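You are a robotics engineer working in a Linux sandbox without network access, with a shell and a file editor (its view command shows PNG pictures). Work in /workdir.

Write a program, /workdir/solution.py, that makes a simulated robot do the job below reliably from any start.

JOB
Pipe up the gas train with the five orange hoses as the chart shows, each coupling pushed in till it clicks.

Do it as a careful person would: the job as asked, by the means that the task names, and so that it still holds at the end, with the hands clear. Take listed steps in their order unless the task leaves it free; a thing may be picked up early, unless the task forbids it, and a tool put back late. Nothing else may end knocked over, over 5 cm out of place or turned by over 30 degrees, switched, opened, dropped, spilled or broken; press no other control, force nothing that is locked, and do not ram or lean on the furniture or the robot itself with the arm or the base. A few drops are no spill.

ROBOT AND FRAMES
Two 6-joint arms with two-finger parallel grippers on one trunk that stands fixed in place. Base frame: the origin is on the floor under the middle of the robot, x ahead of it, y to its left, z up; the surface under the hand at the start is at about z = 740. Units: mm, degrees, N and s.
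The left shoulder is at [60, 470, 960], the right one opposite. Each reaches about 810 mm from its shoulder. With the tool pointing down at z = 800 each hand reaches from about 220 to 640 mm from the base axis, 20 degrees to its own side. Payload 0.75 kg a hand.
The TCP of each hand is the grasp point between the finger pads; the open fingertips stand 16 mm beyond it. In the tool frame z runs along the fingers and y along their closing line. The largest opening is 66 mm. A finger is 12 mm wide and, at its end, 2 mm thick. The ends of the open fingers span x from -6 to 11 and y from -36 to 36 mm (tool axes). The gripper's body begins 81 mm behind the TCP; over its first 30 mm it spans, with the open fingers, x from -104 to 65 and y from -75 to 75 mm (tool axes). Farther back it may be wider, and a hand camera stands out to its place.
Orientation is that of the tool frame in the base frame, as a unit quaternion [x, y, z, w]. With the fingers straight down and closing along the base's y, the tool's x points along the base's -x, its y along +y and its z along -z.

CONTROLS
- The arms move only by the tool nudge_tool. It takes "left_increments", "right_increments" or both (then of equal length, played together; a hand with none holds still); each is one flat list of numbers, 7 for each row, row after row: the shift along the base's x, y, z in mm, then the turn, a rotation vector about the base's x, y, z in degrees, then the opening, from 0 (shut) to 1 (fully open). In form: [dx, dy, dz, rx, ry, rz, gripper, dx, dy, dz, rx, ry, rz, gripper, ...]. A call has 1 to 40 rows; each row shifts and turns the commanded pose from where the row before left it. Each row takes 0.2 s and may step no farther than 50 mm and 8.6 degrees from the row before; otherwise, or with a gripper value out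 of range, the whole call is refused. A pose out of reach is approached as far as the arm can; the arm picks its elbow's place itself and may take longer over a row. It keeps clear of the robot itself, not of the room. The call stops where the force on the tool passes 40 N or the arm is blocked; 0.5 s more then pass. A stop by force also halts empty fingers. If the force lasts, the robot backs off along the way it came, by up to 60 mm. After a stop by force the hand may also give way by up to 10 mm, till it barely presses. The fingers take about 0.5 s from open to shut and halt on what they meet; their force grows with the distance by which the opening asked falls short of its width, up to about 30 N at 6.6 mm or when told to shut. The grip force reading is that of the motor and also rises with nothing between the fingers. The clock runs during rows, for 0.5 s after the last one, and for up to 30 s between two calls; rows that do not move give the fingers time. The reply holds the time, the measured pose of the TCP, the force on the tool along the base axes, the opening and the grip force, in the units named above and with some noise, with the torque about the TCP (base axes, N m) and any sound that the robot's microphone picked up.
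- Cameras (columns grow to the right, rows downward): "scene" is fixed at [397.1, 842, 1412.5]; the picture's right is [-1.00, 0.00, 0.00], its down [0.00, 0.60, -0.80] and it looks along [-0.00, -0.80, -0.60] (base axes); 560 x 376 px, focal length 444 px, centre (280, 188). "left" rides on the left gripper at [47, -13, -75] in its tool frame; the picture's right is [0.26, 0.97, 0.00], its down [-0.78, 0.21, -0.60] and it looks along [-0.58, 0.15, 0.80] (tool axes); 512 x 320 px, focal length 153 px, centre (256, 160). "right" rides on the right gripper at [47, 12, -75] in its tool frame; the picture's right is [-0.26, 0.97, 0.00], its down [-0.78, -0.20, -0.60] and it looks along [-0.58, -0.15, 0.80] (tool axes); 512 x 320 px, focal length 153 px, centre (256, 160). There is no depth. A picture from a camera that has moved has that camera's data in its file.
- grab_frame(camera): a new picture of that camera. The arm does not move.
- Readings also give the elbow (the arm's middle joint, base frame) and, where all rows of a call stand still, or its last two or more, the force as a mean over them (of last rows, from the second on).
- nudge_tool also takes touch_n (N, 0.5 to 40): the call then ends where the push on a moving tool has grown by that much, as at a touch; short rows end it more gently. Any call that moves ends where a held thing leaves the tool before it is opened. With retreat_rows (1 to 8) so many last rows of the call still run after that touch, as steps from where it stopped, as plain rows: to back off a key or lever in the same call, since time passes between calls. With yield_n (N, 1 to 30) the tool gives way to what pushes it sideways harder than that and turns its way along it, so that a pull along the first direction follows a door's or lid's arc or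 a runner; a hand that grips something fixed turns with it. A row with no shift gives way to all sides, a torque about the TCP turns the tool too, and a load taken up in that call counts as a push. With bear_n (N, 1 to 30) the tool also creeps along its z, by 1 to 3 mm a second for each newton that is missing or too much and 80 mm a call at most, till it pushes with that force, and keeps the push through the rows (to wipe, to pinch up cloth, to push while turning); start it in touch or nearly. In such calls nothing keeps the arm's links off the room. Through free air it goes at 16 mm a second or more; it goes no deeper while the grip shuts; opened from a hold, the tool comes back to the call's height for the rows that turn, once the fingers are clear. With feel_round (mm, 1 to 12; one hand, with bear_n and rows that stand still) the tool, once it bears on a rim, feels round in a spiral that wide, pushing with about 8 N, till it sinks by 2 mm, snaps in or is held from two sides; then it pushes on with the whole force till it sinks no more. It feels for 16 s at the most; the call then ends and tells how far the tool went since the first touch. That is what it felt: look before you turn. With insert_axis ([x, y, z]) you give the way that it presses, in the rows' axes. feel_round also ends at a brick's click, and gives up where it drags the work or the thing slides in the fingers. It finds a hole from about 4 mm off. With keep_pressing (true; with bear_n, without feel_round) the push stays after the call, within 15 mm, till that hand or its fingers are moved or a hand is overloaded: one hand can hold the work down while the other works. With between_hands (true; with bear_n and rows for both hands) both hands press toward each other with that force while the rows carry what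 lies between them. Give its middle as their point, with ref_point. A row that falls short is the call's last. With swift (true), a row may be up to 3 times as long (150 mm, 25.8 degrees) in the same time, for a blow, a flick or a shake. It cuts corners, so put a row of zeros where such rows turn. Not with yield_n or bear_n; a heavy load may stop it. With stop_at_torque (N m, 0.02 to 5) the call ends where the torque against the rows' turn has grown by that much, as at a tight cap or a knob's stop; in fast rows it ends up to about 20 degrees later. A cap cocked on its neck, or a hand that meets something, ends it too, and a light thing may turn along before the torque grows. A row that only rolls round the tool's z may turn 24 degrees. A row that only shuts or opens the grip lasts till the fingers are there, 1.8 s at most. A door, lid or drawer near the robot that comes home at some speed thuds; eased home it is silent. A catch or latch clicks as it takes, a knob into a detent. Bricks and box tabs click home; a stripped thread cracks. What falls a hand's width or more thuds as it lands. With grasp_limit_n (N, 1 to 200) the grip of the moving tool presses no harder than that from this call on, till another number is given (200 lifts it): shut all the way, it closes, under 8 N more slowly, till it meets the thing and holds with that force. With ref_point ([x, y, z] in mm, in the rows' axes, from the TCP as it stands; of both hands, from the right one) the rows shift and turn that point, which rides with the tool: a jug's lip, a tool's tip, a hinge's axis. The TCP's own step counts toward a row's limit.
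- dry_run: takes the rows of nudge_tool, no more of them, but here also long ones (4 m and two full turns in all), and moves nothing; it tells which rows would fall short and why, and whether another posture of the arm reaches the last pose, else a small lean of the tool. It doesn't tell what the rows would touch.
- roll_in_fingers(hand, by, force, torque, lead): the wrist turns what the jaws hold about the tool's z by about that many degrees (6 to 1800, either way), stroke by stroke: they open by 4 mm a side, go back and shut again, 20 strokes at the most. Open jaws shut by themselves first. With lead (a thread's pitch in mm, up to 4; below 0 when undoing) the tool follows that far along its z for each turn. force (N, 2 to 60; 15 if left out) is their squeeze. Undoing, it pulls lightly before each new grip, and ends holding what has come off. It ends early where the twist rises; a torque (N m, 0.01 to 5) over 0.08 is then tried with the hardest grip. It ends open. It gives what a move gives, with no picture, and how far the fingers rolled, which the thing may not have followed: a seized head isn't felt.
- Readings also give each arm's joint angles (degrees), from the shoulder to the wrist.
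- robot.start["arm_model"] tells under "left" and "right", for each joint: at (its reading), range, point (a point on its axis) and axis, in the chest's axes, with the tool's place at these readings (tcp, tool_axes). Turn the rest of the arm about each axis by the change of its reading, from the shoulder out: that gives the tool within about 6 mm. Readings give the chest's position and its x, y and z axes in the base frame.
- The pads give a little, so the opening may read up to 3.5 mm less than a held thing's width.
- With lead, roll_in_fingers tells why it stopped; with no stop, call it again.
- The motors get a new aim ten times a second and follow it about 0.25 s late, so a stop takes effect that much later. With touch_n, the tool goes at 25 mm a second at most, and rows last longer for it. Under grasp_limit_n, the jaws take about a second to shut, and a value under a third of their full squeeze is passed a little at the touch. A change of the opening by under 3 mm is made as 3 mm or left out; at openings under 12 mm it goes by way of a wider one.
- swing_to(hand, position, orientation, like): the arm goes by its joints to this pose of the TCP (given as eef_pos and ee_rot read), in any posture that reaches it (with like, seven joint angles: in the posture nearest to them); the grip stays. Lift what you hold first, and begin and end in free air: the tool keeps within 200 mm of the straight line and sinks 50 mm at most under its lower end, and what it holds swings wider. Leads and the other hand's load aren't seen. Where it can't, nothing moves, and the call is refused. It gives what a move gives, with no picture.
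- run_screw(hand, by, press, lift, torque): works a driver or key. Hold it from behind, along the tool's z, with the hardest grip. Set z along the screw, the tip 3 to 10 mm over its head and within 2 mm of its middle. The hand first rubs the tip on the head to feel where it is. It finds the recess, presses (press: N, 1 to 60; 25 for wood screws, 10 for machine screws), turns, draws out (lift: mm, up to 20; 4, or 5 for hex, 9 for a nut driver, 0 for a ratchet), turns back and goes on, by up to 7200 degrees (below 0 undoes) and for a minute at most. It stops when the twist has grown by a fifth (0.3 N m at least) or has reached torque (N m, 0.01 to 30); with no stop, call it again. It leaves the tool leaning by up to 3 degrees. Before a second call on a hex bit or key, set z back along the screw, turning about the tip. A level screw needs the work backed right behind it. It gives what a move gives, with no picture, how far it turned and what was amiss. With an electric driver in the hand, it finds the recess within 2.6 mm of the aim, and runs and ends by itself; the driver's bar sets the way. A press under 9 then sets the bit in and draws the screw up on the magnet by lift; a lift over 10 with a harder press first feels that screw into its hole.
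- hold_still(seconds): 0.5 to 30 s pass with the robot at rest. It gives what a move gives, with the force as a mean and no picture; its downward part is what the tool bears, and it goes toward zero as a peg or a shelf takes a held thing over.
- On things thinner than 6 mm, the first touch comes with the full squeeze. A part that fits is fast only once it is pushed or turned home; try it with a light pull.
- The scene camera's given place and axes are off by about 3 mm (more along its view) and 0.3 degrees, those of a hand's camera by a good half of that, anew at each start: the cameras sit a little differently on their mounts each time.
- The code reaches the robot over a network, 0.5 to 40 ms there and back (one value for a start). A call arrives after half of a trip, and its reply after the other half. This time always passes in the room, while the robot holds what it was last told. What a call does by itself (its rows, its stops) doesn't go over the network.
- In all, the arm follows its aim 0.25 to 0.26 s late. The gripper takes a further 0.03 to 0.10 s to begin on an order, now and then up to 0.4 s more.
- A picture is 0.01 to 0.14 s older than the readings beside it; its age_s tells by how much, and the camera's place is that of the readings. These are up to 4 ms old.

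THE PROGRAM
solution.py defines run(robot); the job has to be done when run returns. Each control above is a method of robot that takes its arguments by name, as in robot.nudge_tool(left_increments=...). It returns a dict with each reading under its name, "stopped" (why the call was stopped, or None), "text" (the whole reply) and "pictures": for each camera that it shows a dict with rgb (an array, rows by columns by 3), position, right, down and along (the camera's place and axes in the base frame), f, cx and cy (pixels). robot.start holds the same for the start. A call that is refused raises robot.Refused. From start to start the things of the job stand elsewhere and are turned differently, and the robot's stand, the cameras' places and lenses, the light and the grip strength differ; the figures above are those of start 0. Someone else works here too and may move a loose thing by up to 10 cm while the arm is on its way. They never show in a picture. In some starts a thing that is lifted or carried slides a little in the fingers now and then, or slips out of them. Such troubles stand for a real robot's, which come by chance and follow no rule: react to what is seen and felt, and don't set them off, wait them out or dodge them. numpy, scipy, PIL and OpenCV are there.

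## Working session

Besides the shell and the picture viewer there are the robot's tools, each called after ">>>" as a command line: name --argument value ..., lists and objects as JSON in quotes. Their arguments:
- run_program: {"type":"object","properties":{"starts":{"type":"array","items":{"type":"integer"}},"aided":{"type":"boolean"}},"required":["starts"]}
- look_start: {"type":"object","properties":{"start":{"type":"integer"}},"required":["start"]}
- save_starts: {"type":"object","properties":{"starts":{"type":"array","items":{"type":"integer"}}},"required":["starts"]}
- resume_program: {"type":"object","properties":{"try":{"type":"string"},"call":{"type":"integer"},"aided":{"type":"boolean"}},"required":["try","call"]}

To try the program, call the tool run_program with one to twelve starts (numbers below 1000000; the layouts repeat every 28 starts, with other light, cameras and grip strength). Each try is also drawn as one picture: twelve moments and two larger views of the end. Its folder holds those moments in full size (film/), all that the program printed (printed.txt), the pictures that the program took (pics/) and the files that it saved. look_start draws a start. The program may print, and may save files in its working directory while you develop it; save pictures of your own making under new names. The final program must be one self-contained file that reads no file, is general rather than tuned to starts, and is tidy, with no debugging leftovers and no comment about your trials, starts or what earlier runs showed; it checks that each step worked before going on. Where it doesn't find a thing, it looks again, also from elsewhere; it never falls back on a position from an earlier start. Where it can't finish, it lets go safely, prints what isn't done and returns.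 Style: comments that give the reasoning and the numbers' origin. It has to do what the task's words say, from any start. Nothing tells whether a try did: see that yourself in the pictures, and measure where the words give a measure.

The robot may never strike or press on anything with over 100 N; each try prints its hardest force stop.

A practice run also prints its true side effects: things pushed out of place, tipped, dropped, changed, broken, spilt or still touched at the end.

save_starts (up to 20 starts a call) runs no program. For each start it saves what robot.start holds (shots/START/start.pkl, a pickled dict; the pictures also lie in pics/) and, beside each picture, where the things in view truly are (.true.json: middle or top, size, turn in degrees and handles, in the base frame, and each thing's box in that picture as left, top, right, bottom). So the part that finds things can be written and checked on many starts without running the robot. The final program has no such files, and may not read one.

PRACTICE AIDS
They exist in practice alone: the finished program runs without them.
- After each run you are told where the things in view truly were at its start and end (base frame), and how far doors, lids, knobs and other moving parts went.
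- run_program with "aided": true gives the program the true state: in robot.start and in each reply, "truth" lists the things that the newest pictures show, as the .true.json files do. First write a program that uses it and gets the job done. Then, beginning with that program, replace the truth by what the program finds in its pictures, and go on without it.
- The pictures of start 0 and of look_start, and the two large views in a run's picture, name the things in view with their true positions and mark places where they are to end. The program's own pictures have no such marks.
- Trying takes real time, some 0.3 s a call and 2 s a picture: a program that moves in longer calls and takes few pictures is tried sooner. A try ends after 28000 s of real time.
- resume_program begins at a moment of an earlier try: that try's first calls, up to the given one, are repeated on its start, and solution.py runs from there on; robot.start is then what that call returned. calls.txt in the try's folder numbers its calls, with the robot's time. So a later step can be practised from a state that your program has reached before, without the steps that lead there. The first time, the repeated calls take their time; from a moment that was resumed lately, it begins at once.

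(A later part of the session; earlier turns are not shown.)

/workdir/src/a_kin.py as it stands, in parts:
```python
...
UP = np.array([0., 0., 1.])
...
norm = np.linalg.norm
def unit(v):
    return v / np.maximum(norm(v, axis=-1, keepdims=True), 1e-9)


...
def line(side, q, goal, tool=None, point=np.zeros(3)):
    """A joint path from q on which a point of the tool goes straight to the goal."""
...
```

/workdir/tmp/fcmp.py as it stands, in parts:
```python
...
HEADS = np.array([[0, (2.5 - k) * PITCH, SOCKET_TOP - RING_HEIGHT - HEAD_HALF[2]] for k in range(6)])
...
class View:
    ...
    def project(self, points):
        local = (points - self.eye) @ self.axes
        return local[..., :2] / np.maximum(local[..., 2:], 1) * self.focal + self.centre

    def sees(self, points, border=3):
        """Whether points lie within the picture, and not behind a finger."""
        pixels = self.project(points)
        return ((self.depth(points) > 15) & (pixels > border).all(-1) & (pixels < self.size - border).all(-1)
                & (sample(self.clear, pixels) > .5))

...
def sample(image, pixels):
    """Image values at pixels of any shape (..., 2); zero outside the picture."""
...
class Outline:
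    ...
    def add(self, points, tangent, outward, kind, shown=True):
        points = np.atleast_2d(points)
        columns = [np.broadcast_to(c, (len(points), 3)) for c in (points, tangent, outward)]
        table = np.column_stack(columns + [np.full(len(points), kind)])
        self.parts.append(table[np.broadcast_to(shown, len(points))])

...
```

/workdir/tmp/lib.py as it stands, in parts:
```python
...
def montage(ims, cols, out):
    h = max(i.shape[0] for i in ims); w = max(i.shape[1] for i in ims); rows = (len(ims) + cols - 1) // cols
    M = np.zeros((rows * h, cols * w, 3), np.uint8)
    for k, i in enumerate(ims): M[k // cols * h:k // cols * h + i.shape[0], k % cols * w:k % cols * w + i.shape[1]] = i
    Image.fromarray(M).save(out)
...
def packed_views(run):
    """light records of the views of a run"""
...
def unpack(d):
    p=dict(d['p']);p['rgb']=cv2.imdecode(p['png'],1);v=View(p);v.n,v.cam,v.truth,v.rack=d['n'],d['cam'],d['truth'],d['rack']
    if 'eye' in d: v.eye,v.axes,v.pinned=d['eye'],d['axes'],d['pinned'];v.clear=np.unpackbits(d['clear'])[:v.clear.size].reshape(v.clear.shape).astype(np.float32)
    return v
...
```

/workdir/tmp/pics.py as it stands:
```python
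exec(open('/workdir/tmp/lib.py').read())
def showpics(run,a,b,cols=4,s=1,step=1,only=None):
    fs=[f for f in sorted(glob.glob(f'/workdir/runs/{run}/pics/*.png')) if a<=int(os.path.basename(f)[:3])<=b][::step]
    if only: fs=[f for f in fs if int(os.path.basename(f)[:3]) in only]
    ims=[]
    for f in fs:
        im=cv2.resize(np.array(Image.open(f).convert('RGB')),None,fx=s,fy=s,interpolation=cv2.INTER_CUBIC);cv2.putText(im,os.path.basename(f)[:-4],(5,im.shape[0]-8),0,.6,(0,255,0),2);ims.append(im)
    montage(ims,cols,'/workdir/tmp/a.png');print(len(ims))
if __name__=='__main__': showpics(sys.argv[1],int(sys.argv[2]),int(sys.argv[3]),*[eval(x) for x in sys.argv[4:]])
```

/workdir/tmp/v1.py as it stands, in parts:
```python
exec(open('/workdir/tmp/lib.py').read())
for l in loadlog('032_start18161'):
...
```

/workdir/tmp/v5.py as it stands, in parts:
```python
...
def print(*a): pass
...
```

View /workdir/tmp/a.png

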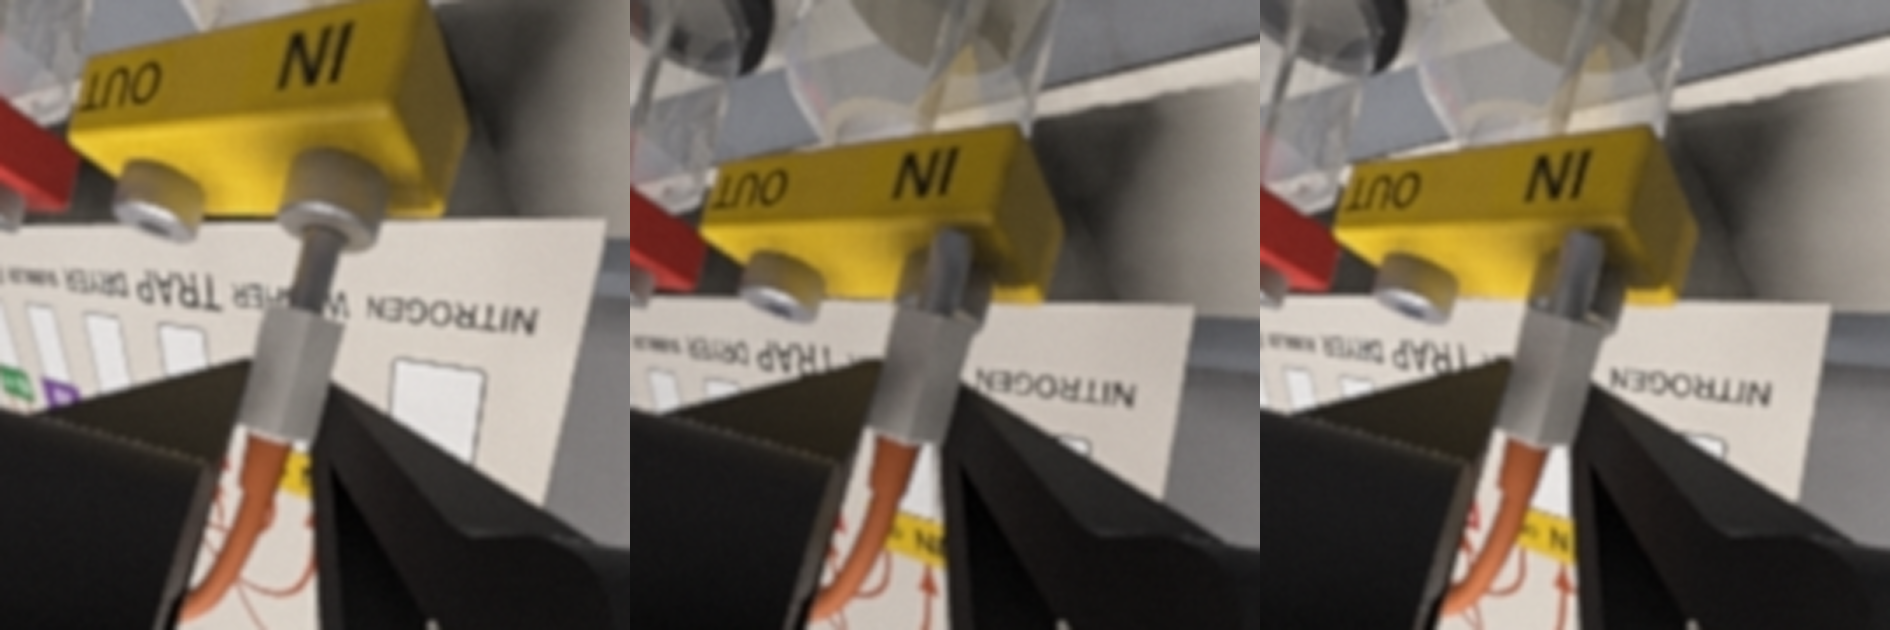

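```bash
cd /workdir && cat > tmp/t40.py <<'E'
exec(open('/workdir/tmp/lib.py').read())
V=packed_views('038_start57996')+packed_views('038_start59986')
ims=[]
c=[]
for d in V:
    if 'eye' not in d or not d['pinned'] or d['cam']=='scene': continue
    o,R=d['rack'];e=(d['eye']-o)@R
    if 770<e[2]<860 and -230<e[0]<-110:
        v=unpack(d)
        for k in range(6):
            P=o+R@np.array([[0,HEADS[k,1]+s,z] for s in(-35,35) for z in (750,800,835)]).T.T[0] if 0 else o+np.array([[0,HEADS[k,1]+s,z] for s in(-35,35) for z in (750,800,835)])@R.T
            if v.sees(P).all(): c.append((norm(P.mean(0)-v.eye),k,d))
seen=set()
for dist,k,d in sorted(c,key=lambda x:x[0]):
    if k in seen: continue
    seen.add(k);v=unpack(d);o,R=d['rack']
    # rectified side view: plane through the vessel's axis, square to the sight
    ctr=o+R@[0,HEADS[k,1],0];s=unit(np.cross(UP,v.eye-ctr))
    g=ctr+np.arange(-55,55,.25)[None,:,None]*s+np.arange(880,730,-.25)[:,None,None]*UP
    im=np.clip(sample(v.image,v.project(g))*1.5,0,255).astype(np.uint8).copy()
    for x in range(-50,51,10): cv2.line(im,(int((x+55)*4),590),(int((x+55)*4),600),(0,255,0),1)
    for x in (-35,-25,25,35): cv2.line(im,(int((x+55)*4),0),(int((x+55)*4),600),(0,255,255),1)
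    for z in range(740,880,10): cv2.putText(im,str(z),(0,int((880-z)*4)+4),0,.4,(0,255,0),1)
    ims.append(im);print(k,round(dist),d['n'])
montage(ims,3,'/workdir/tmp/a.png')
E
python tmp/t40.py
```

```text
1 218 286
2 220 299
3 234 463
0 238 281
4 238 458
5 250 161
```

View /workdir/tmp/a.png

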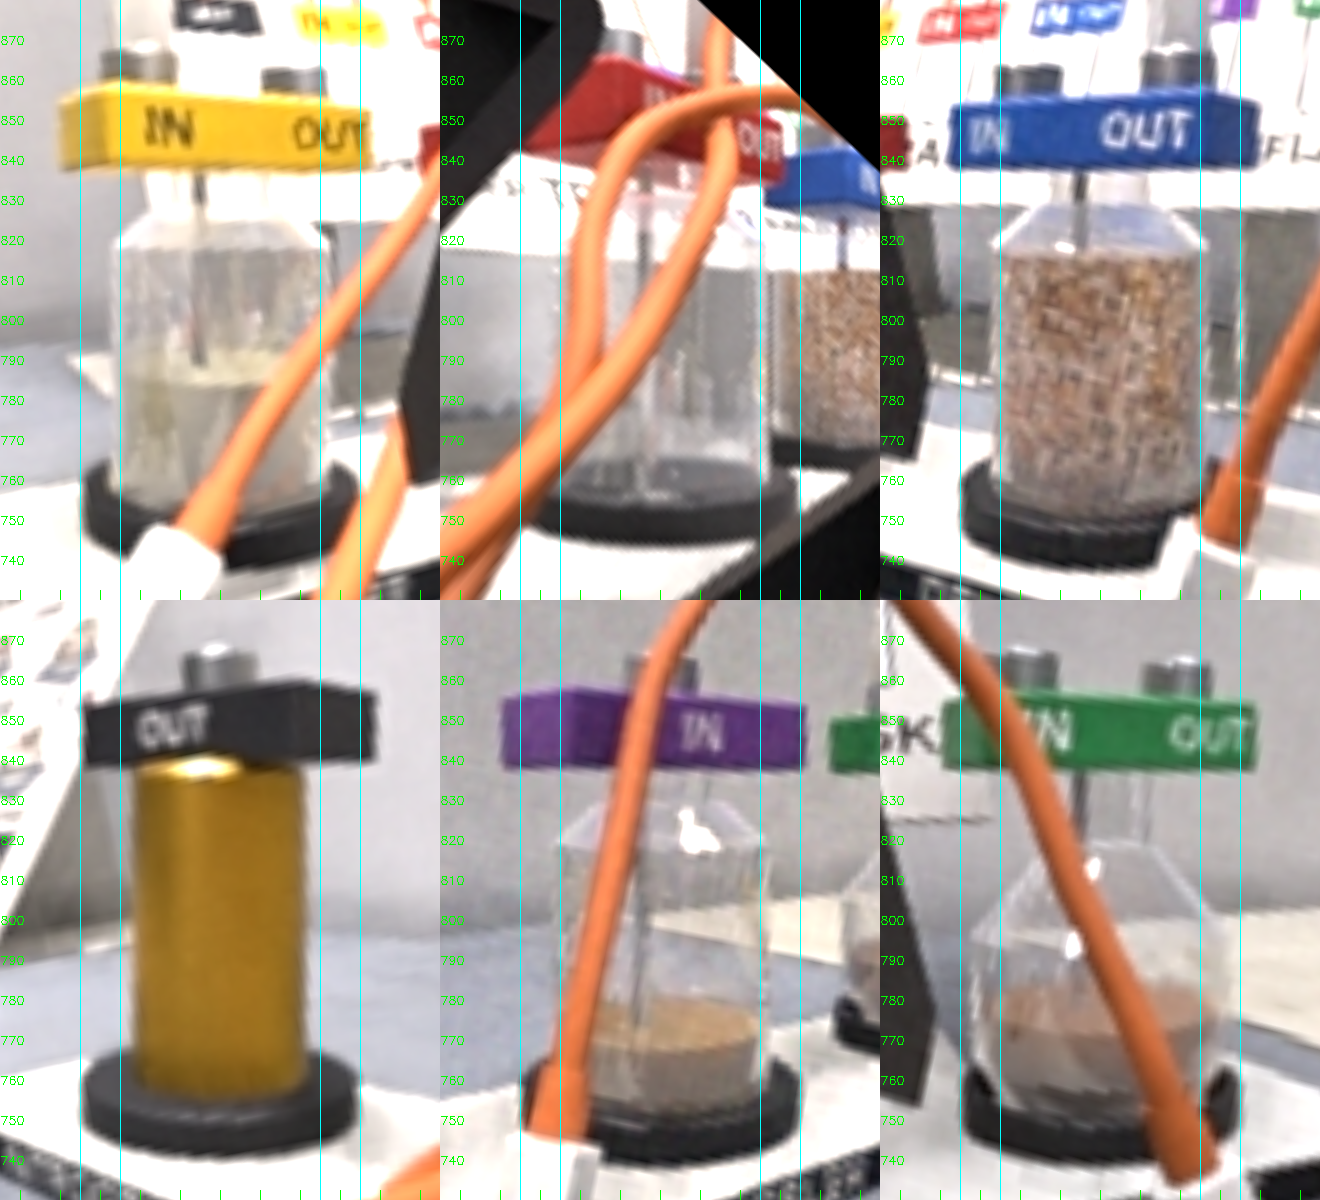

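```bash
cd /workdir && python tmp/pics.py 037_start64975 384 760 6 0.6 1 "[384,386,390,392,394,396,399,403,407,446,448,450,451,456,458,460,462,467,469,516,518,521,523,529,536,538,541,543,545,547,550,552,555,560,562,565,567,569,571,574,576,578,580,582,585,589,609,612,615,616,618,623,628,746,750,752,754,756,759]"
```

```text
59
```

View /workdir/tmp/a.png

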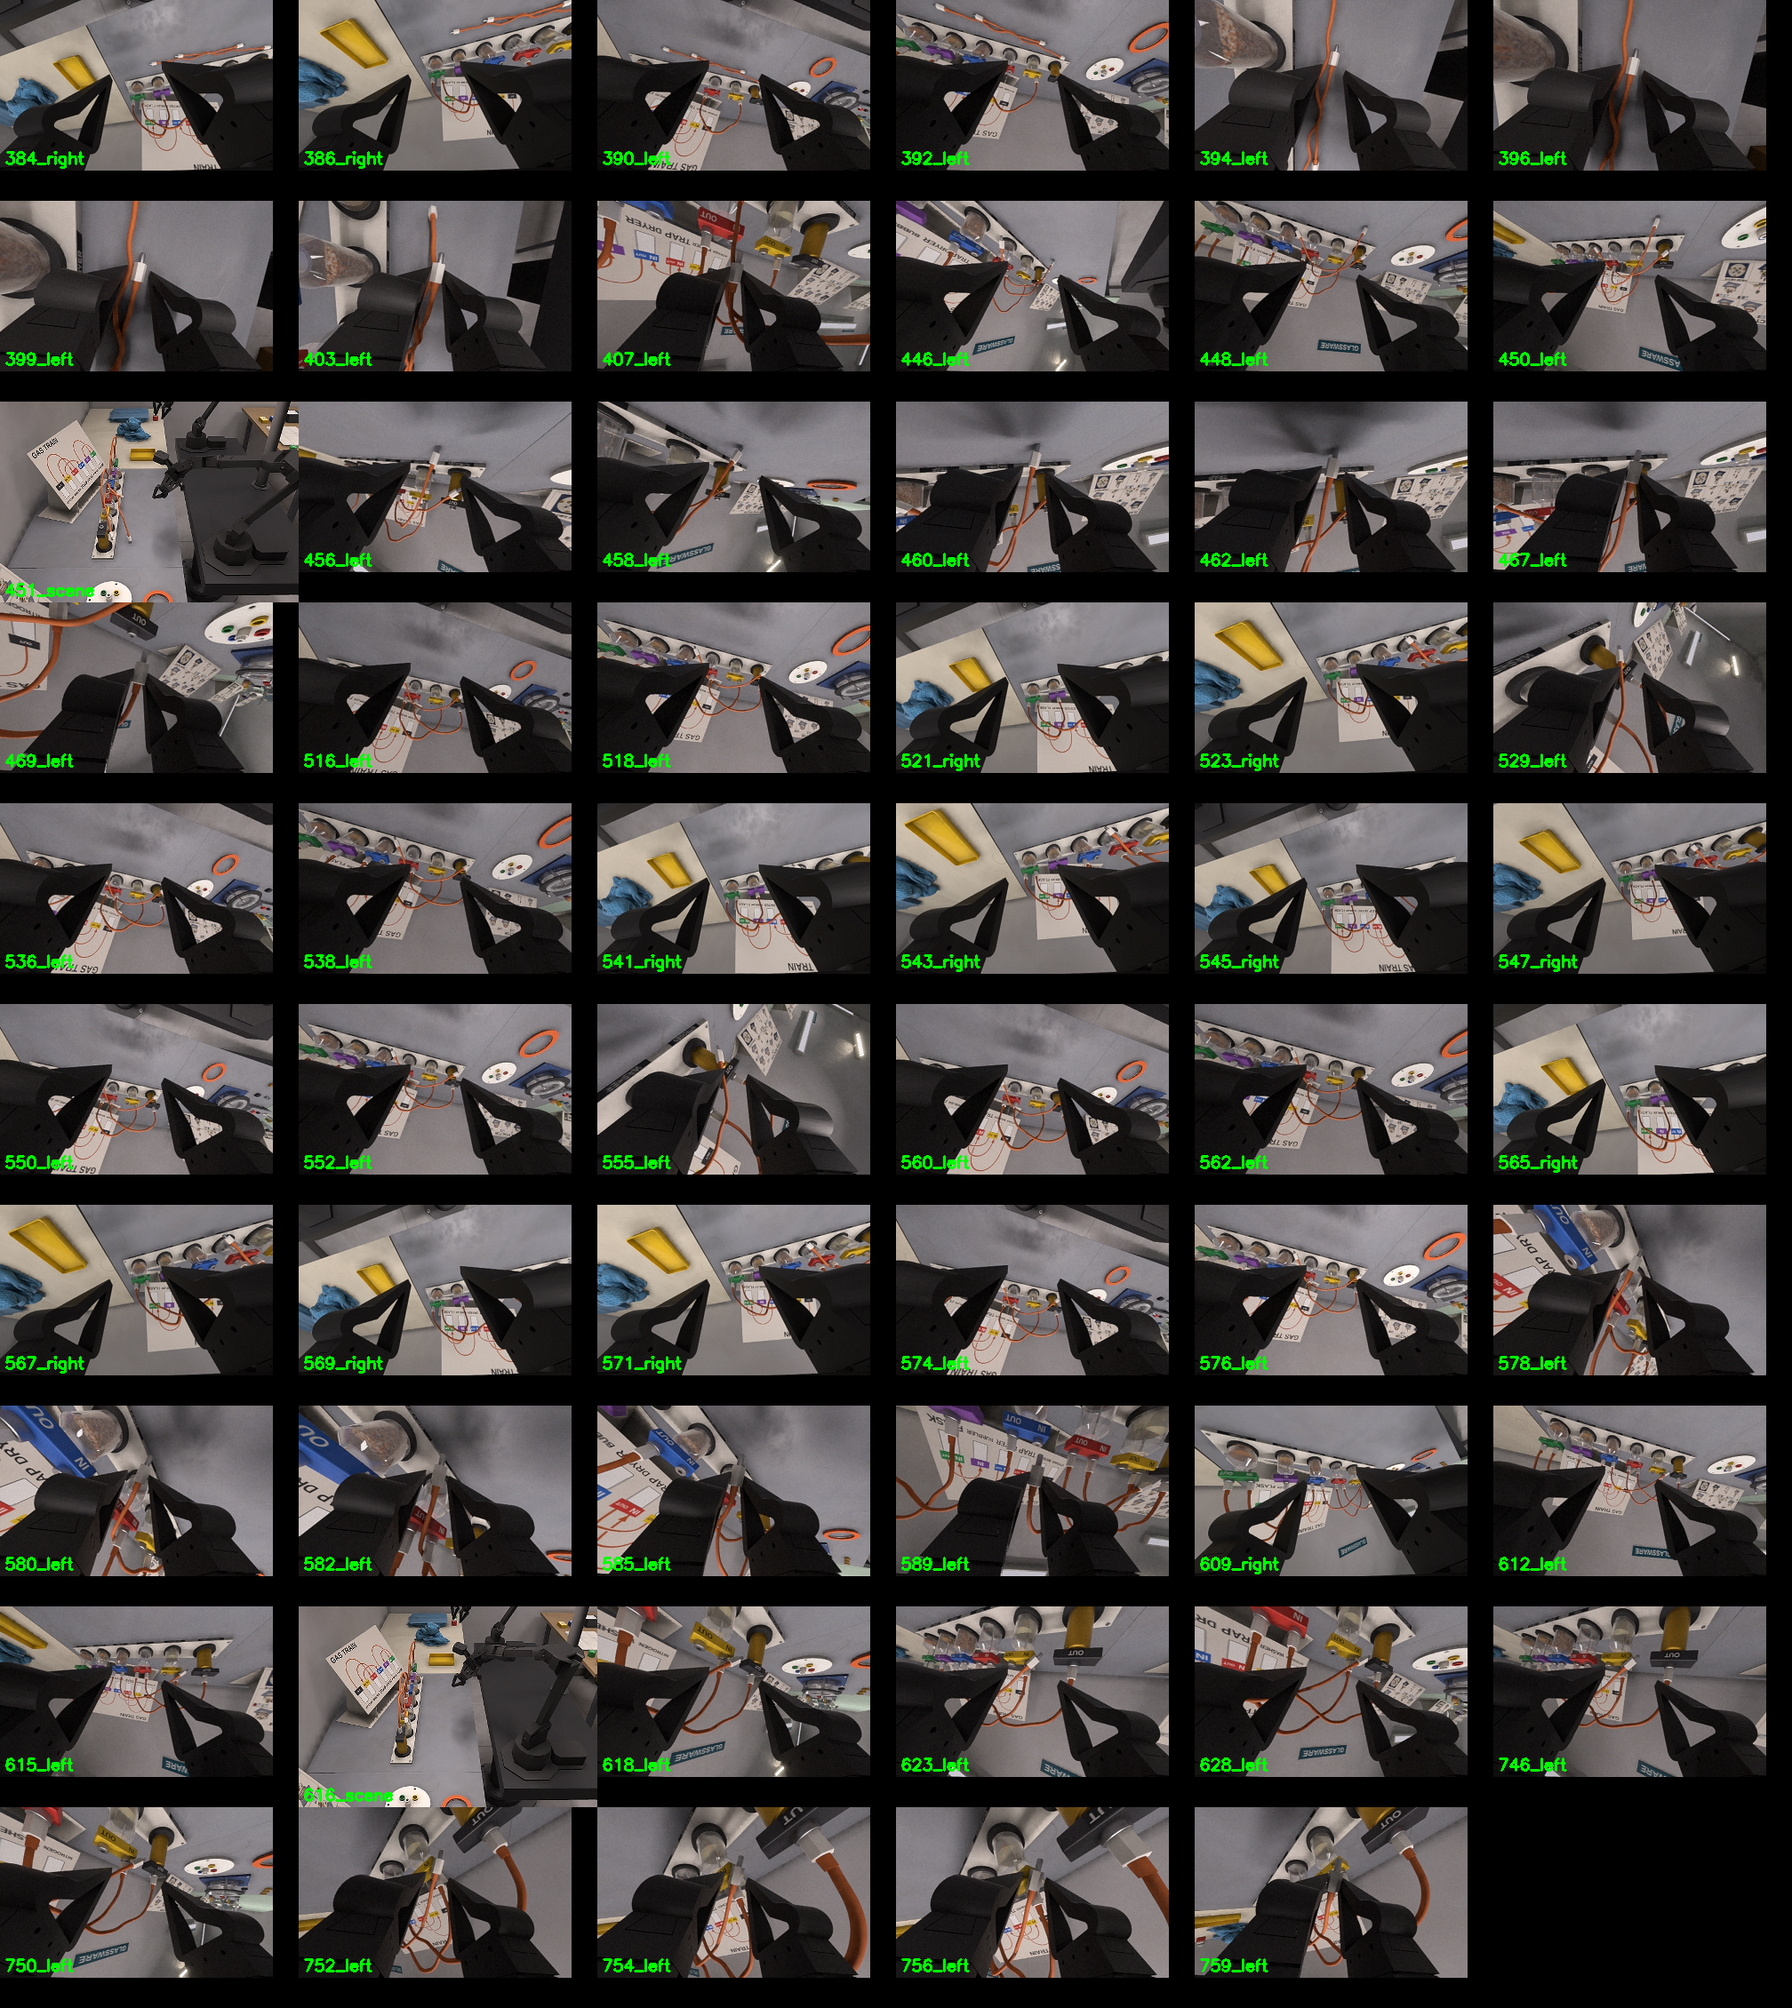

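```bash
cd /workdir && wc -l src/*.py && cat final.sh mk.sh && cat src/h_job.py
```

```text
   148 src/a_kin.py
   392 src/b_see.py
   410 src/c_find.py
   179 src/d_arm.py
   335 src/e_plan.py
   127 src/f_job.py
   312 src/g_plug.py
   195 src/h_job.py
  2098 total
#!/bin/bash
# the finished program: the sources without their development lines
cat src/*.py | grep -v '#D$' > ${1:-solution.py}; python -m py_compile ${1:-solution.py} && rm -rf __pycache__ tmp/__pycache__
#!/bin/bash
# usage: mk.sh [experiment]   -> dev build
cat src/*.py $1 dev/tap.py > solution.py; python -m py_compile solution.py && rm -rf __pycache__


# ---------------------------------------------------------------- the job

class Job(Fitter):
    """Decides what comes next. A hose is finished before another is begun, so that there is never
    a doubt which loose coupling belongs to it."""

    def __init__(self, robot):
        super().__init__(robot)
        self.failed_at = []  # where couplings lay when a move with them went wrong

    def on_bench(self, points):
        """Where a loose coupling can be: not on the stand, the chart or a socket."""
        x, y, z = np.moveaxis(self.room.local(points), -1, 0)
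        seated = (abs(x) < 55) & (z > SOCKET_TOP - 45)
        return (points[..., 0] > PLATFORM_EDGE) & (x < CHART_GAP) & (abs(y) < 620) & (z < 900) & ~seated

    def survey(self, again):
        """Views of the table from above, two by each hand; after a setback, from other places."""
        views, shift = [], self.room.random.uniform(-50, 50, 3) * [.6, 1, .6] * again
        for side in sorted(self.arms, key=lambda side: side != self.arm.side):
            s = OUTWARD[side]
            stations = [([330, s * 170, 1050] + shift, 0, 0), ([370, s * 200, 1040] + shift, 0, 18)]
            views += self.looks_from(stations, [side])
        return views

    def first_end(self, pairs):
        """Find the loose hoses and choose the move that begins the next one."""
        views = self.survey(self.setbacks > 0)
        hoses = find_hoses(views, self.on_bench)
        for hose in hoses:
            for c in hose.ends:
                c.trouble = (awkwardness(c, hose, hoses, views, self.calibration.rack()[0][0] - TABLE_DEPTH)
                             + 2 * sum(norm(c.centre - at) < 20 for at in self.failed_at))
        print("found", [(round(h.quality, 2), [(c.centre.round().tolist(), round(c.score, 2), round(float(c.trouble), 1)) for c in h.ends]) for h in hoses]) #D
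        planner = Planner(self.room, self.setbacks)
        move = self.clear_rack(planner, hoses, pairs) if self.setbacks < 4 else Move()
        if move.grasp is None:
            move = planner.begin(hoses, pairs)
        if move.grasp is None:
            raise Trouble("no loose coupling is seen within reach")
        return move

    def astride(self, hose, coupling):
        """Where the hose runs across the rack from this coupling in front of it, or None. A hose that
        the rack hides too much to be followed is taken to run on straight for most of its length."""
        curve = hose.curve if coupling is hose.ends[0] else hose.curve[::-1]
        if hose.quality < .75:
            curve = coupling.centre - np.outer(np.linspace(0, .6 * SPAN, 40), level(coupling.axis))
        x, y, _ = self.room.local(curve).T
        k = np.argmax(x > 0)
        in_front = coupling.centre[2] < TABLE + 50 and x[0] < -PLATE_HALF[0] - TIP
        return curve[k] if in_front and x[k] > 0 and abs(y[k]) < PLATE_HALF[1] else None

    def clear_rack(self, planner, hoses, pairs):
        """If a hose lies across the rack, it has to come off before finished ones fence it in; and
        before that, whatever lies on its near end has to go to ports well away from it."""
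        for hose, c in ((hose, c) for hose in hoses for c in hose.ends):
            place = self.astride(hose, c)
            if place is not None:
                lengths = np.arange(0, SPAN, 4)
                on_top = [other for other in hoses if other is not hose and other.quality > .65
                          and norm((stretch(other.curve, lengths)[0] - c.centre)[:, :2], axis=1).min() < 45]
                away = [(a, b) for a, b in pairs if abs((self.room.port(a) + self.room.port(b)) / 2 - place)[1] > 160]
                print("astride", c.centre, place, len(on_top), away) #D
                return planner.begin(on_top, away) if on_top and away else planner.pull_off(c, place)
        return Move()

    def free_end(self, anchor, port):
        """Follow the hose that hangs from anchor to its loose end, and choose how to take that."""
        room, top = self.room, self.room.port(anchor)
        middle = room.hose[len(room.hose) // 2] if len(room.hose) else top
        x, y, t = top[0], middle[1], np.sign(middle[1] - top[1] + .1)
        shift = room.random.uniform(-40, 40, 3) * (self.setbacks > 0)
        before = [([x - 230, y - t * 150, 960], t * 40, 40), ([x - 240, y, 1040], 0, 38),
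                  ([x - 230, y + t * 100, 1000], -t * 25, 40)]
        above = [([x - 170, y + t * 220, 1060], -t * 50, 25), ([x - 130, y, 1130], 0, 10),
                 ([x - 170, y - t * 260, 1060], t * 50, 25)]
        views = []
        for stations in (before, above):
            views += self.looks_from([(place + shift, *angles) for place, *angles in stations]) + [self.scene()]
            room.hose, guess, quality = trace(views, Coupling(top + UP * NUT_HALF, -UP), hanging=True)
            print("traced q %.2f" % quality, len(views), guess.centre, guess.axis, "dist %.0f az %.0f" % (norm((guess.centre - top)[:2]), azimuth_of(guess.centre - top) / DEG)) #D
            note("traced", curve=room.hose, count=len(views), top=top) #D
            near = self.close_up(guess.centre)
            end = confirmed(guess, near)
            self.truth("end", end or guess) #D
            # A free end stands on its tip. One that lies flat is held down by other hoses, or is one of theirs.
            if end is not None and (end.axis[2] < -.5 or self.setbacks >= 3):
                break
            views, end = views + near, None
        planner = Planner(room, self.setbacks)
        move = Move() if end is None else planner.last_move(end, anchor, port)
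        if move.grasp is None and quality > .65:
            move = planner.draw_out(anchor, port)
        if move.grasp is None:
            self.doubted = port  # an end that is nowhere else may be stuck there
            raise Trouble("the hose's loose end is not seen within reach")
        return move

    def left_in(self, port):
        """Look for a coupling that has stayed in this port. If it is upright it only needs a push;
        if it is askew, this returns the move that takes it and sets it in afresh."""
        top = self.room.port(port)
        views = self.close_up(top + UP * 18)
        c = surest(find_couplings(views, lambda points: norm(points - top - UP * 25, axis=-1) < 22))
        self.doubted = None
        print("left in", port, c and (c.centre - top, c.axis, c.score)) #D
        if c is None or norm((c.tip - top)[:2]) > 12:
            return None
        move = Planner(self.room, self.setbacks).move(c, port)
        if c.axis[2] > -np.cos(10 * DEG) and move.grasp is not None:
            self.doubted = port  # it may well stay there, if this grasp fails
            return move
        self.room.plugged.add(port)
        return None

    def step(self, pairs):
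        """Plug in one more coupling, or bring one to where that can be done."""
        room = self.room
        begun = [sorted(pair, key=lambda port: port not in room.plugged) for pair in pairs if room.plugged & set(pair)]
        anchor, port = begun[0] if begun else (None, None)
        if self.doubted:
            move = self.left_in(self.doubted)
            if move is None:
                return
        elif begun:
            move = self.free_end(anchor, port)
        else:
            room.hose = room.hose[:0]
            move = self.first_end(pairs)
        print("MOVE", move.port, "bare" * move.bare, move.grasp.side, "cost %.1f" % move.cost, move.coupling.centre, move.coupling.axis, move.trail and round(move.trail / DEG), move.grasp.q / DEG) #D
        self.failed_at.append(move.coupling.centre)
        if move.port is None:
            self.relay(move)
            self.setbacks += 1  # so that a hose is not passed to and fro for ever
            if anchor:
                top = room.port(anchor)
                room.hose = hanging(top, azimuth_of(forward(move.rest.side, move.rest.q)[0] - top))[0]
        else:
            self.plug(move, anchor)
            self.setbacks = 0
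            if move.trail is not None:
                room.hose = hanging(room.port(move.port), move.trail)[0]
        self.failed_at.pop()

    def inspect(self):
        """Look along the rack; a coupling that does not show flush is no longer taken to be home."""
        origin, axes = self.calibration.rack()
        views = self.looks_from([(origin + axes @ [-150, y, 915], -np.sign(origin[1] + y) * 10, 60)
                                 for y in np.array([260, 130, 0, -130, -260]) * OUTWARD[self.arm.side]])
        for port in PORTS:
            top = self.room.port(port)
            near = sorted((view for view in views if view.pinned and view.sees(top + UP * 30)),
                          key=lambda view: norm(view.eye - top))
            gap = standing(near[:2], top) if near else None
            print("INSPECT", port, gap) #D
            if gap is None or gap > FLUSH:
                self.home.discard(port)

    def pipe_up(self):
        """Go on till all couplings are seen to be home, or till eight attempts in a row bring none home."""
        self.calibrate()
        inspected = False
        while self.setbacks < 8:
            pairs = [pair for pair in PAIRS if not self.room.plugged >= set(pair)]
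            try:
                if self.room.plugged - self.home:
                    self.seat(min(self.room.plugged - self.home))
                elif pairs:
                    self.step(pairs)
                    inspected = False
                elif inspected:
                    return
                else:
                    self.inspect()
                    inspected = True
            except (Trouble, self.robot.Refused) as trouble:
                print("Looking again:", trouble)
                self.setbacks += 1
                self.put_down()


def run(robot):
    """Do the job, and take the hands clear whether it is done or not."""
    job = Job(robot)
    for task in (job.pipe_up, job.park):
        try:
            task()
        except (Trouble, robot.Refused) as trouble:
            print("Stopped:", trouble)
    for port in PORTS:
        if port not in job.home:
            print("Not done:", port)
```

```bash
cd /workdir && cat src/g_plug.py
```

```text
# ---------------------------------------------------------------- one coupling

FLUSH = 1.8  # a nut that is home reads within 1.1 mm of its socket's ring


class Fitter(Body):
    """Takes a coupling, carries it to a socket and pushes it home."""

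    def __init__(self, robot):
        super().__init__(robot)
        self.held = None  # the coupling in tool axes, as last seen in free air
        self.rest_at = None  # joint angles at which it can be set down
        self.latched, self.home = set(), set()  # the ports that have clicked, and those also seen to be flush
        self.doubted = None  # a port in which a mishap may have left a coupling
        self.setbacks = 0  # since the last coupling went home

    def pick(self, coupling, grasp):
        """Take the coupling, looking again on the way: it may have been moved."""
        arm, held = self.use(grasp.side), grasp.held
        tcp, tool = forward(arm.side, grasp.q)
        self.travel(line(arm.side, grasp.q, tcp - tool[:, 2] * BACK_OFF)[-1], grip=AJAR, rest=2)
        for back, radius in ((12, 24), (0, 8), (0, 6), (0, 6)):
            view = self.look()
            self.calibration.place(view)
            seen = refind(coupling, view, radius)
            if seen is None and back:
                raise Trouble("the coupling is not where it was")
            coupling = (seen or coupling).laid()  # close up, the fingers' shadow may hide it
            self.truth("pick", coupling) #D
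            tool = holding(held, coupling.centre, coupling.axis, tool[:, 1])[1]
            if norm(arm.at(held.centre) - coupling.centre) < 2:
                break
            if not arm.move(coupling.centre - tool[:, 2] * back, tool, held.centre, None if back else 1.5, pace=20.):
                raise Trouble("the hand was stopped while reaching")
            if not back and norm(arm.force) > RESISTED:  # pushing on would not help
                break
        if coupling.centre[2] < TABLE + NUT_FLAT + .1 and norm(arm.force) < RESISTED:
            arm.move(arm.pose()[0] - UP * 3, pace=20., learn=0)  # the table may be that much lower than thought
        held = coupling.within(*arm.pose())
        arm.fingers(0.)
        # The pads bring the nut into their middle plane.
        self.held = Coupling(held.centre * [1, 0, 1], unit(held.axis * [1, 0, 1]), held.frame[:, 1])
        self.rest_at = arm.q
        print("   closed", arm.width, held.centre, "slant %.1f" % (np.arctan2(held.axis[0], held.axis[2]) / DEG)) #D
        self.check_grip()
        if arm.width < 12 and self.setbacks < 3:  # a full grip reads 12.4 mm at least
            raise Trouble("the fingers have only the nut's edge")
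        self.room.hose = self.room.hose[:0]

    def pinch(self, grasp):
        """Take a hanging hose itself, well into the fingers."""
        arm = self.use(grasp.side)
        tcp, tool = forward(arm.side, grasp.q)
        self.travel(line(arm.side, grasp.q, tcp - tool[:, 2] * BACK_OFF)[-1], grip=AJAR)
        if not (arm.move(tcp + tool[:, 2] * 6, tool, within=3, pace=20.) and arm.fingers(0.)
                and 2 < arm.width < NUT_WIDTHS[0]):
            raise Trouble("the hose is not between the fingers")
        self.held, self.room.hose = grasp.held, self.room.hose[:0]

    def check_grip(self):
        """The opening tells whether the nut is still there."""
        if not NUT_WIDTHS[0] < self.arm.width < NUT_WIDTHS[1]:
            raise Trouble("the nut is not between the fingers")

    def see_held(self, view, free=True):
        """The coupling in tool axes as the view shows it; it may have slid or swung between the pads.
        Near the socket its edges run into the ring's, so there only a plain change is believed."""
        self.check_grip()
        pose, held = self.calibration.tool_pose(view), self.held
        tries = []
        for slide, swing in ((0, 0), (5, 0), (-5, 0), (0, 14), (0, -14), (10, 0), (-10, 0)):
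            guess = Coupling(held.centre + held.axis * slide, about(1, swing * DEG) @ held.axis, held.frame[:, 1])
            tries.append(guess.moved(*pose).fit([view], 2.5, 4, 6))
            tries[-1].score -= .03 * bool(slide or swing)
        seen = surest(tries).fit_any_roll([view], 2, 4, 3)
        sight = about(2, azimuth_of(seen.centre - view.eye))
        unchanged = held.moved(*pose).fit([view], (.2, .6, .5), (1.5, .5, .5), 3, sight)
        if free or seen.score > unchanged.score + .08:
            self.held = seen.within(*pose)
        else:
            seen = unchanged
        self.truth("held", seen) #D
        found = seen.within(*pose); print("   held", seen is unchanged, "%.2f" % seen.score, [round(c.score, 2) for c in tries], found.centre, "slant %.1f side %.1f" % (np.arctan2(found.axis[0], found.axis[2]) / DEG, found.axis[1] / DEG)) #D
        note("held", centre=seen.centre, frame=seen.frame) #D
        if seen.score < .3:
            raise Trouble("the coupling does not show in the hand")
        return seen.within(*pose)

    def carry(self, port, trail=None, anchor=None):
        """Bring the held coupling upright over the port. trail is the azimuth in which the hose
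        should hang, anchor the port that holds its other end."""
        arm, room, tcp = self.arm, self.room, self.arm.pose()[0]
        back = -self.calibration.rack()[1][:, 0]
        if not arm.move(tcp + UP * (40 if anchor else 70) + back * np.clip(room.local(tcp)[0] + 130, 0, 40), pace=25.):
            raise Trouble("the hose is caught")
        held = self.see_held(self.look())
        q = best_seat(seats(room, arm.side, held, port), arm.q, trail)[1]
        if q is None:
            raise Trouble("the port cannot be reached with this grip")
        top, tool = room.port(port), forward(arm.side, q)[1]
        before = line(arm.side, q, top + UP * 32 + back * 65, point=held.tip)[-1]
        print("   seat az %.0f" % (azimuth_of(tool[:, 2]) / DEG), q / DEG, "from", arm.q / DEG) #D

        def strain(paths):
            """A cost for going high, or farther from the anchor than the hose allows with ease."""
            tcp = forward(arm.side, paths)[0]
            tight = np.maximum(norm(tcp - room.port(anchor) - UP * 35, axis=-1) - 270, 0) if anchor else 0
            return 3 * (tight + np.maximum(tcp[..., 2] - 1000, 0)).sum(-1)

        if trail is not None:
            # Held high and leaning, the coupling lets its hose fall over to that side.
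            lean = turn(np.cross(UP, heading(trail)) * 26 * DEG)
            leaning = line(arm.side, before, top + UP * 70 + back * 100, lean @ tool, held.tip)[-1]
            self.travel(leaning, held, strain, pace=25., rest=3)
            self.check_grip()
        self.travel(before, held, strain, pace=25., rest=2)
        held = self.see_held(self.look())
        if not arm.move(top + UP * 12, self.upright(held), held.tip, pace=15.):
            raise Trouble("the hand was stopped near the port")

    def upright(self, held):
        """The tool axes, near the present ones, at which the held coupling points straight down."""
        tool = self.arm.pose()[1]
        return turn(np.cross(tool @ held.axis, -UP)) @ tool

    def line_up(self, port):
        """Steer the stem to 3 mm over the socket, seeing both in one picture. Returns the coupling in
        tool axes, and where the arm's readings put its tip when that is in the socket's mouth."""
        arm = self.arm
        for _ in range(6):
            view = self.look()
            tcp, tool = self.calibration.tool_pose(view)
            held = self.see_held(view, free=(tcp + tool @ self.held.tip)[2] > self.room.port(port)[2] + 7)
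            miss = tcp + tool @ held.tip - self.room.port(port)
            mouth, tilt = arm.at(held.tip) - miss, norm((tool @ held.axis)[:2])
            az = azimuth_of(tool[:, 2]); print("   sight", view.pinned, np.round(view.fit, 2), "miss", miss @ about(2, az), "tilt", (tool @ held.axis @ about(2, az))[:2] / DEG, "fk-seen", arm.pose()[0] - tcp) #D
            if view.pinned and norm(miss[:2]) < 2 and 1 < miss[2] < 6 and tilt < 3 * DEG:
                return held, mouth
            if not arm.poise(mouth + UP * 3, self.upright(held), held.tip):
                break
        raise Trouble("the stem could not be lined up")

    def enter(self, port):
        """Set the stem down on the likeliest spots till it sinks in; returns the coupling in tool axes,
        the socket's mouth and the tool's axes. The camera looks nearly level, so its aim is good to
        0.6 mm across the line of sight but only to 1.5 mm along it. That is mostly an unseen tilt,
        which the hand makes up for at each spot."""
        arm, spots = self.arm, np.mgrid[-7:7.1:.25, -3:3.1:.25, 0:1].reshape(3, -1).T
        chance = np.exp(-.5 * ((spots / [1.7, .7, 1])**2).sum(1))
        catches = np.exp(-(norm(spots[:, None] - spots, axis=2) / 1.3)**4)  # the rounded tip finds its way
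        for _ in range(5):
            held, mouth = self.line_up(port)
            frame = about(2, azimuth_of(mouth - arm.at(self.calibration.mount(arm.side)[0])))
            upright, arm.heard = self.upright(held), ""
            for _ in range(4):
                offset = spots[(catches @ chance).argmax()]
                spot, tool = mouth + frame @ offset, turn(-frame[:, 1] * .7 * offset[0] / TIP) @ upright
                if not arm.poise(spot + UP * 2.5, tool, held.tip):
                    break
                poised, goal = (arm.at(held.tip) - mouth) @ frame, spot - UP
                # Only a push straight down will do: with any load from the side, friction locks the stem.
                for force, depth in ((3, 1.2), (5, 1.8), (8, 4.5)):
                    arm.lower(goal, tool, held.tip, force)
                    self.check_grip()
                    goal = arm.at(held.tip)
                    print("   spot", force, offset[:2], "poised", poised, "landed", (goal - mouth) @ frame, arm.force @ frame) #D
                    if mouth[2] - goal[2] > 4.5:
                        return held, mouth, tool
                    if mouth[2] - goal[2] < depth:
                        break
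                chance *= 1 - .8 * catches[norm((spots - (poised + offset) / 2)[:, :2], axis=1).argmin()]
                arm.move(goal * [1, 1, 0] + UP * (mouth[2] + 3), tool, held.tip, pace=6., learn=0)
                if force == 8:  # that may have swung the coupling between the pads
                    break
            arm.move(mouth + UP * 12, upright, held.tip, pace=10.)
        raise Trouble("the socket's bore was not found")

    def push(self, point, tool, forces, lowest, sway=False):
        """Push a point of the tool down, harder step by step, till the latch clicks. A coupling that
        leans by 5 degrees may jam; with sway, the hand then levers it to and fro under the load."""
        arm, start, ahead = self.arm, self.arm.at(point), level(tool[:, 2])

        def gives(force, aside=0):
            arm.lower(np.r_[(start + ahead * aside)[:2], arm.at(point)[2]], tool, point, force)
            frame = about(2, azimuth_of(ahead)); print("   push %.0f %.0f" % (force, aside), (arm.at(point) - start) @ frame, arm.force @ frame, arm.heard) #D
            return arm.clicked or arm.stopped or arm.at(point)[2] < lowest

        for force in forces:
            if gives(force):
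                break
            if sway and (norm(arm.force) > 33 or force == forces[-1]):  # at 40 N a call is stopped
                any(gives(force - 2, way * aside) for way in (1, -1) for aside in range(2, 15, 2)
                    if way * (arm.at(point) - start) @ ahead < 3 and norm(arm.force) < 38)
                break
        arm.lower(arm.at(point), arm.pose()[1], point, pace=15., rest=1)

    def push_from_behind(self, port, gap, view):
        """Shut on the sleeve and push on the nut's rear face, which takes no friction. False if the
        fingers did not get there."""
        arm, tool = self.arm, self.arm.pose()[1]
        rear = self.room.port(port) + UP * 2 * NUT_HALF + arm.pose()[0] - self.calibration.tool_pose(view)[0]
        goal = rear + UP * (gap + 3) + level(tool[:, 2]) * 3.5
        pushed = (arm.move(goal + UP * 2, tool, CORNER, pace=15.) and arm.poise(goal, tool, CORNER)
                  and arm.fingers(0.) and 4 < arm.width < NUT_WIDTHS[0])
        print("   behind", gap, arm.width) #D
        if pushed:
            tip = CORNER + (rear - UP * (NUT_HALF + TIP - gap) - goal) @ tool
            self.push(tip, tool, np.arange(9, 32, 2.), arm.at(tip)[2] - gap - 7, sway=gap > .7)
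        self.let_go()
        return pushed

    def let_go(self):
        """Open and draw back from a socket, level so as to leave the coupling alone."""
        arm = self.arm
        arm.fingers(LOOSE)
        self.held = None
        tcp, tool = arm.pose()
        arm.move(tcp - level(tool[:, 2]) * 35 + UP * 6, pace=15.)

    def step_back(self):
        """Leave the rack's front, so that the arm is free to travel."""
        tcp, tool = self.arm.pose()
        self.arm.move(tcp - level(tool[:, 2]) * 30 - self.calibration.rack()[1][:, 0] * 30 + UP * 15, pace=25.)

    def face(self, port):
        """Bring an empty hand before a port, from a side chosen partly by chance."""
        options = [(cost + self.room.random.uniform(0, 1.5), side, q) for side in self.arms
                   for cost, q, _ in zip(*seats(self.room, side, in_hand(62 * DEG, False), port))]
        if not options:
            raise Trouble("the port cannot be reached")
        _, side, q = min(options, key=lambda option: option[0])
        arm, (tcp, tool) = self.use(side), forward(side, q)
        self.travel(line(side, q, tcp - level(tool[:, 2]) * 65 - self.calibration.rack()[1][:, 0] * 30)[-1], grip=LOOSE)
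        arm.go(line(side, q, tcp - level(tool[:, 2]) * 40 - UP * 10)[-1:], pace=20.)
        arm.heard = ""

    def seat(self, port, facing=False):
        """See to it that the coupling in this port is home: it has clicked and is flush, or it has
        stayed flush under two firm pushes. Short of its latch it stands 1 to 7 mm proud."""
        top, missed, pushes = self.room.port(port), 0, 0
        for _ in range(6):
            if not facing:
                self.face(port)
            view = self.look()
            gap = standing([view], top)
            if gap is not None and (gap > FLUSH or not (self.arm.clicked or port in self.latched)):
                self.arm.heard = ""
                self.latched.discard(port)
                pushes += self.push_from_behind(port, gap, view)
                gap = standing([self.look()], top)
            self.truth("seat", Coupling(top + UP * NUT_HALF, -UP)) #D
            self.step_back()
            if self.arm.clicked:
                self.latched.add(port)
            if self.arm.clicked if gap is None else gap <= FLUSH and (port in self.latched or pushes > 1):
                print("SEATED", port, self.arm.clicked, gap and round(gap, 1), _) #D
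                self.home.add(port)
                self.doubted = None
                return
            facing, missed = False, missed + (gap is None)
            if missed == 2:
                self.room.plugged.discard(port)
                self.latched.discard(port)
                self.doubted = port
                raise Trouble("the coupling does not stand in its socket")
        raise Trouble("the coupling does not latch")

    def plug(self, move, anchor=None):
        """One coupling's whole way, from where it lies till it is home."""
        self.pick(move.coupling, move.grasp)
        self.carry(move.port, move.trail, anchor)
        self.doubted = move.port
        held, mouth, tool = self.enter(move.port)
        # The pads' friction carries a good half of their squeeze; home is 13 mm in.
        self.push(held.tip, tool, np.linspace(.24, .48, 4) * self.arm.squeeze, mouth[2] - 16)
        self.room.plugged.add(move.port)
        facing = self.arm.width > NUT_WIDTHS[0]  # else the fingers have slid off, and the hand is elsewhere
        self.let_go()
        self.seat(move.port, facing)

    def relay(self, move):
        """Set a coupling down where the other hand, or another grip, can take it on."""
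        if move.bare:
            self.pinch(move.grasp)
        else:
            self.pick(move.coupling, move.grasp)
        if move.height:
            tcp = forward(self.arm.side, move.rest.q)[0]
            self.arm.move(self.arm.pose()[0] + UP * move.height / 2, pace=25.)
            self.travel(line(self.arm.side, move.rest.q, tcp + UP * move.height)[-1], self.held, pace=25.)
        self.rest_at = move.rest.q
        self.put_down()

    def put_down(self):
        """Set down what is still held, open and draw back."""
        arm = self.arm
        if self.held is not None and arm.width > 2 and norm(arm.pose()[0] - forward(arm.side, self.rest_at)[0]) > 15:
            tcp, tool = forward(arm.side, self.rest_at)
            arm.move(arm.pose()[0] + UP * 25, pace=15.)
            try:
                self.travel(line(arm.side, self.rest_at, tcp + UP * 45)[-1], self.held, pace=25.)
                arm.move(tcp + UP * 4, tool, pace=15., touch_n=14)
            except Trouble as trouble:
                print("Letting go here:", trouble)
        self.held = None
        if arm.grip < 1:
            arm.fingers(AJAR)
            tcp, tool = arm.pose()
            arm.move(tcp - tool[:, 2] * BACK_OFF + UP * 10, pace=20.)
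            arm.settle()
```

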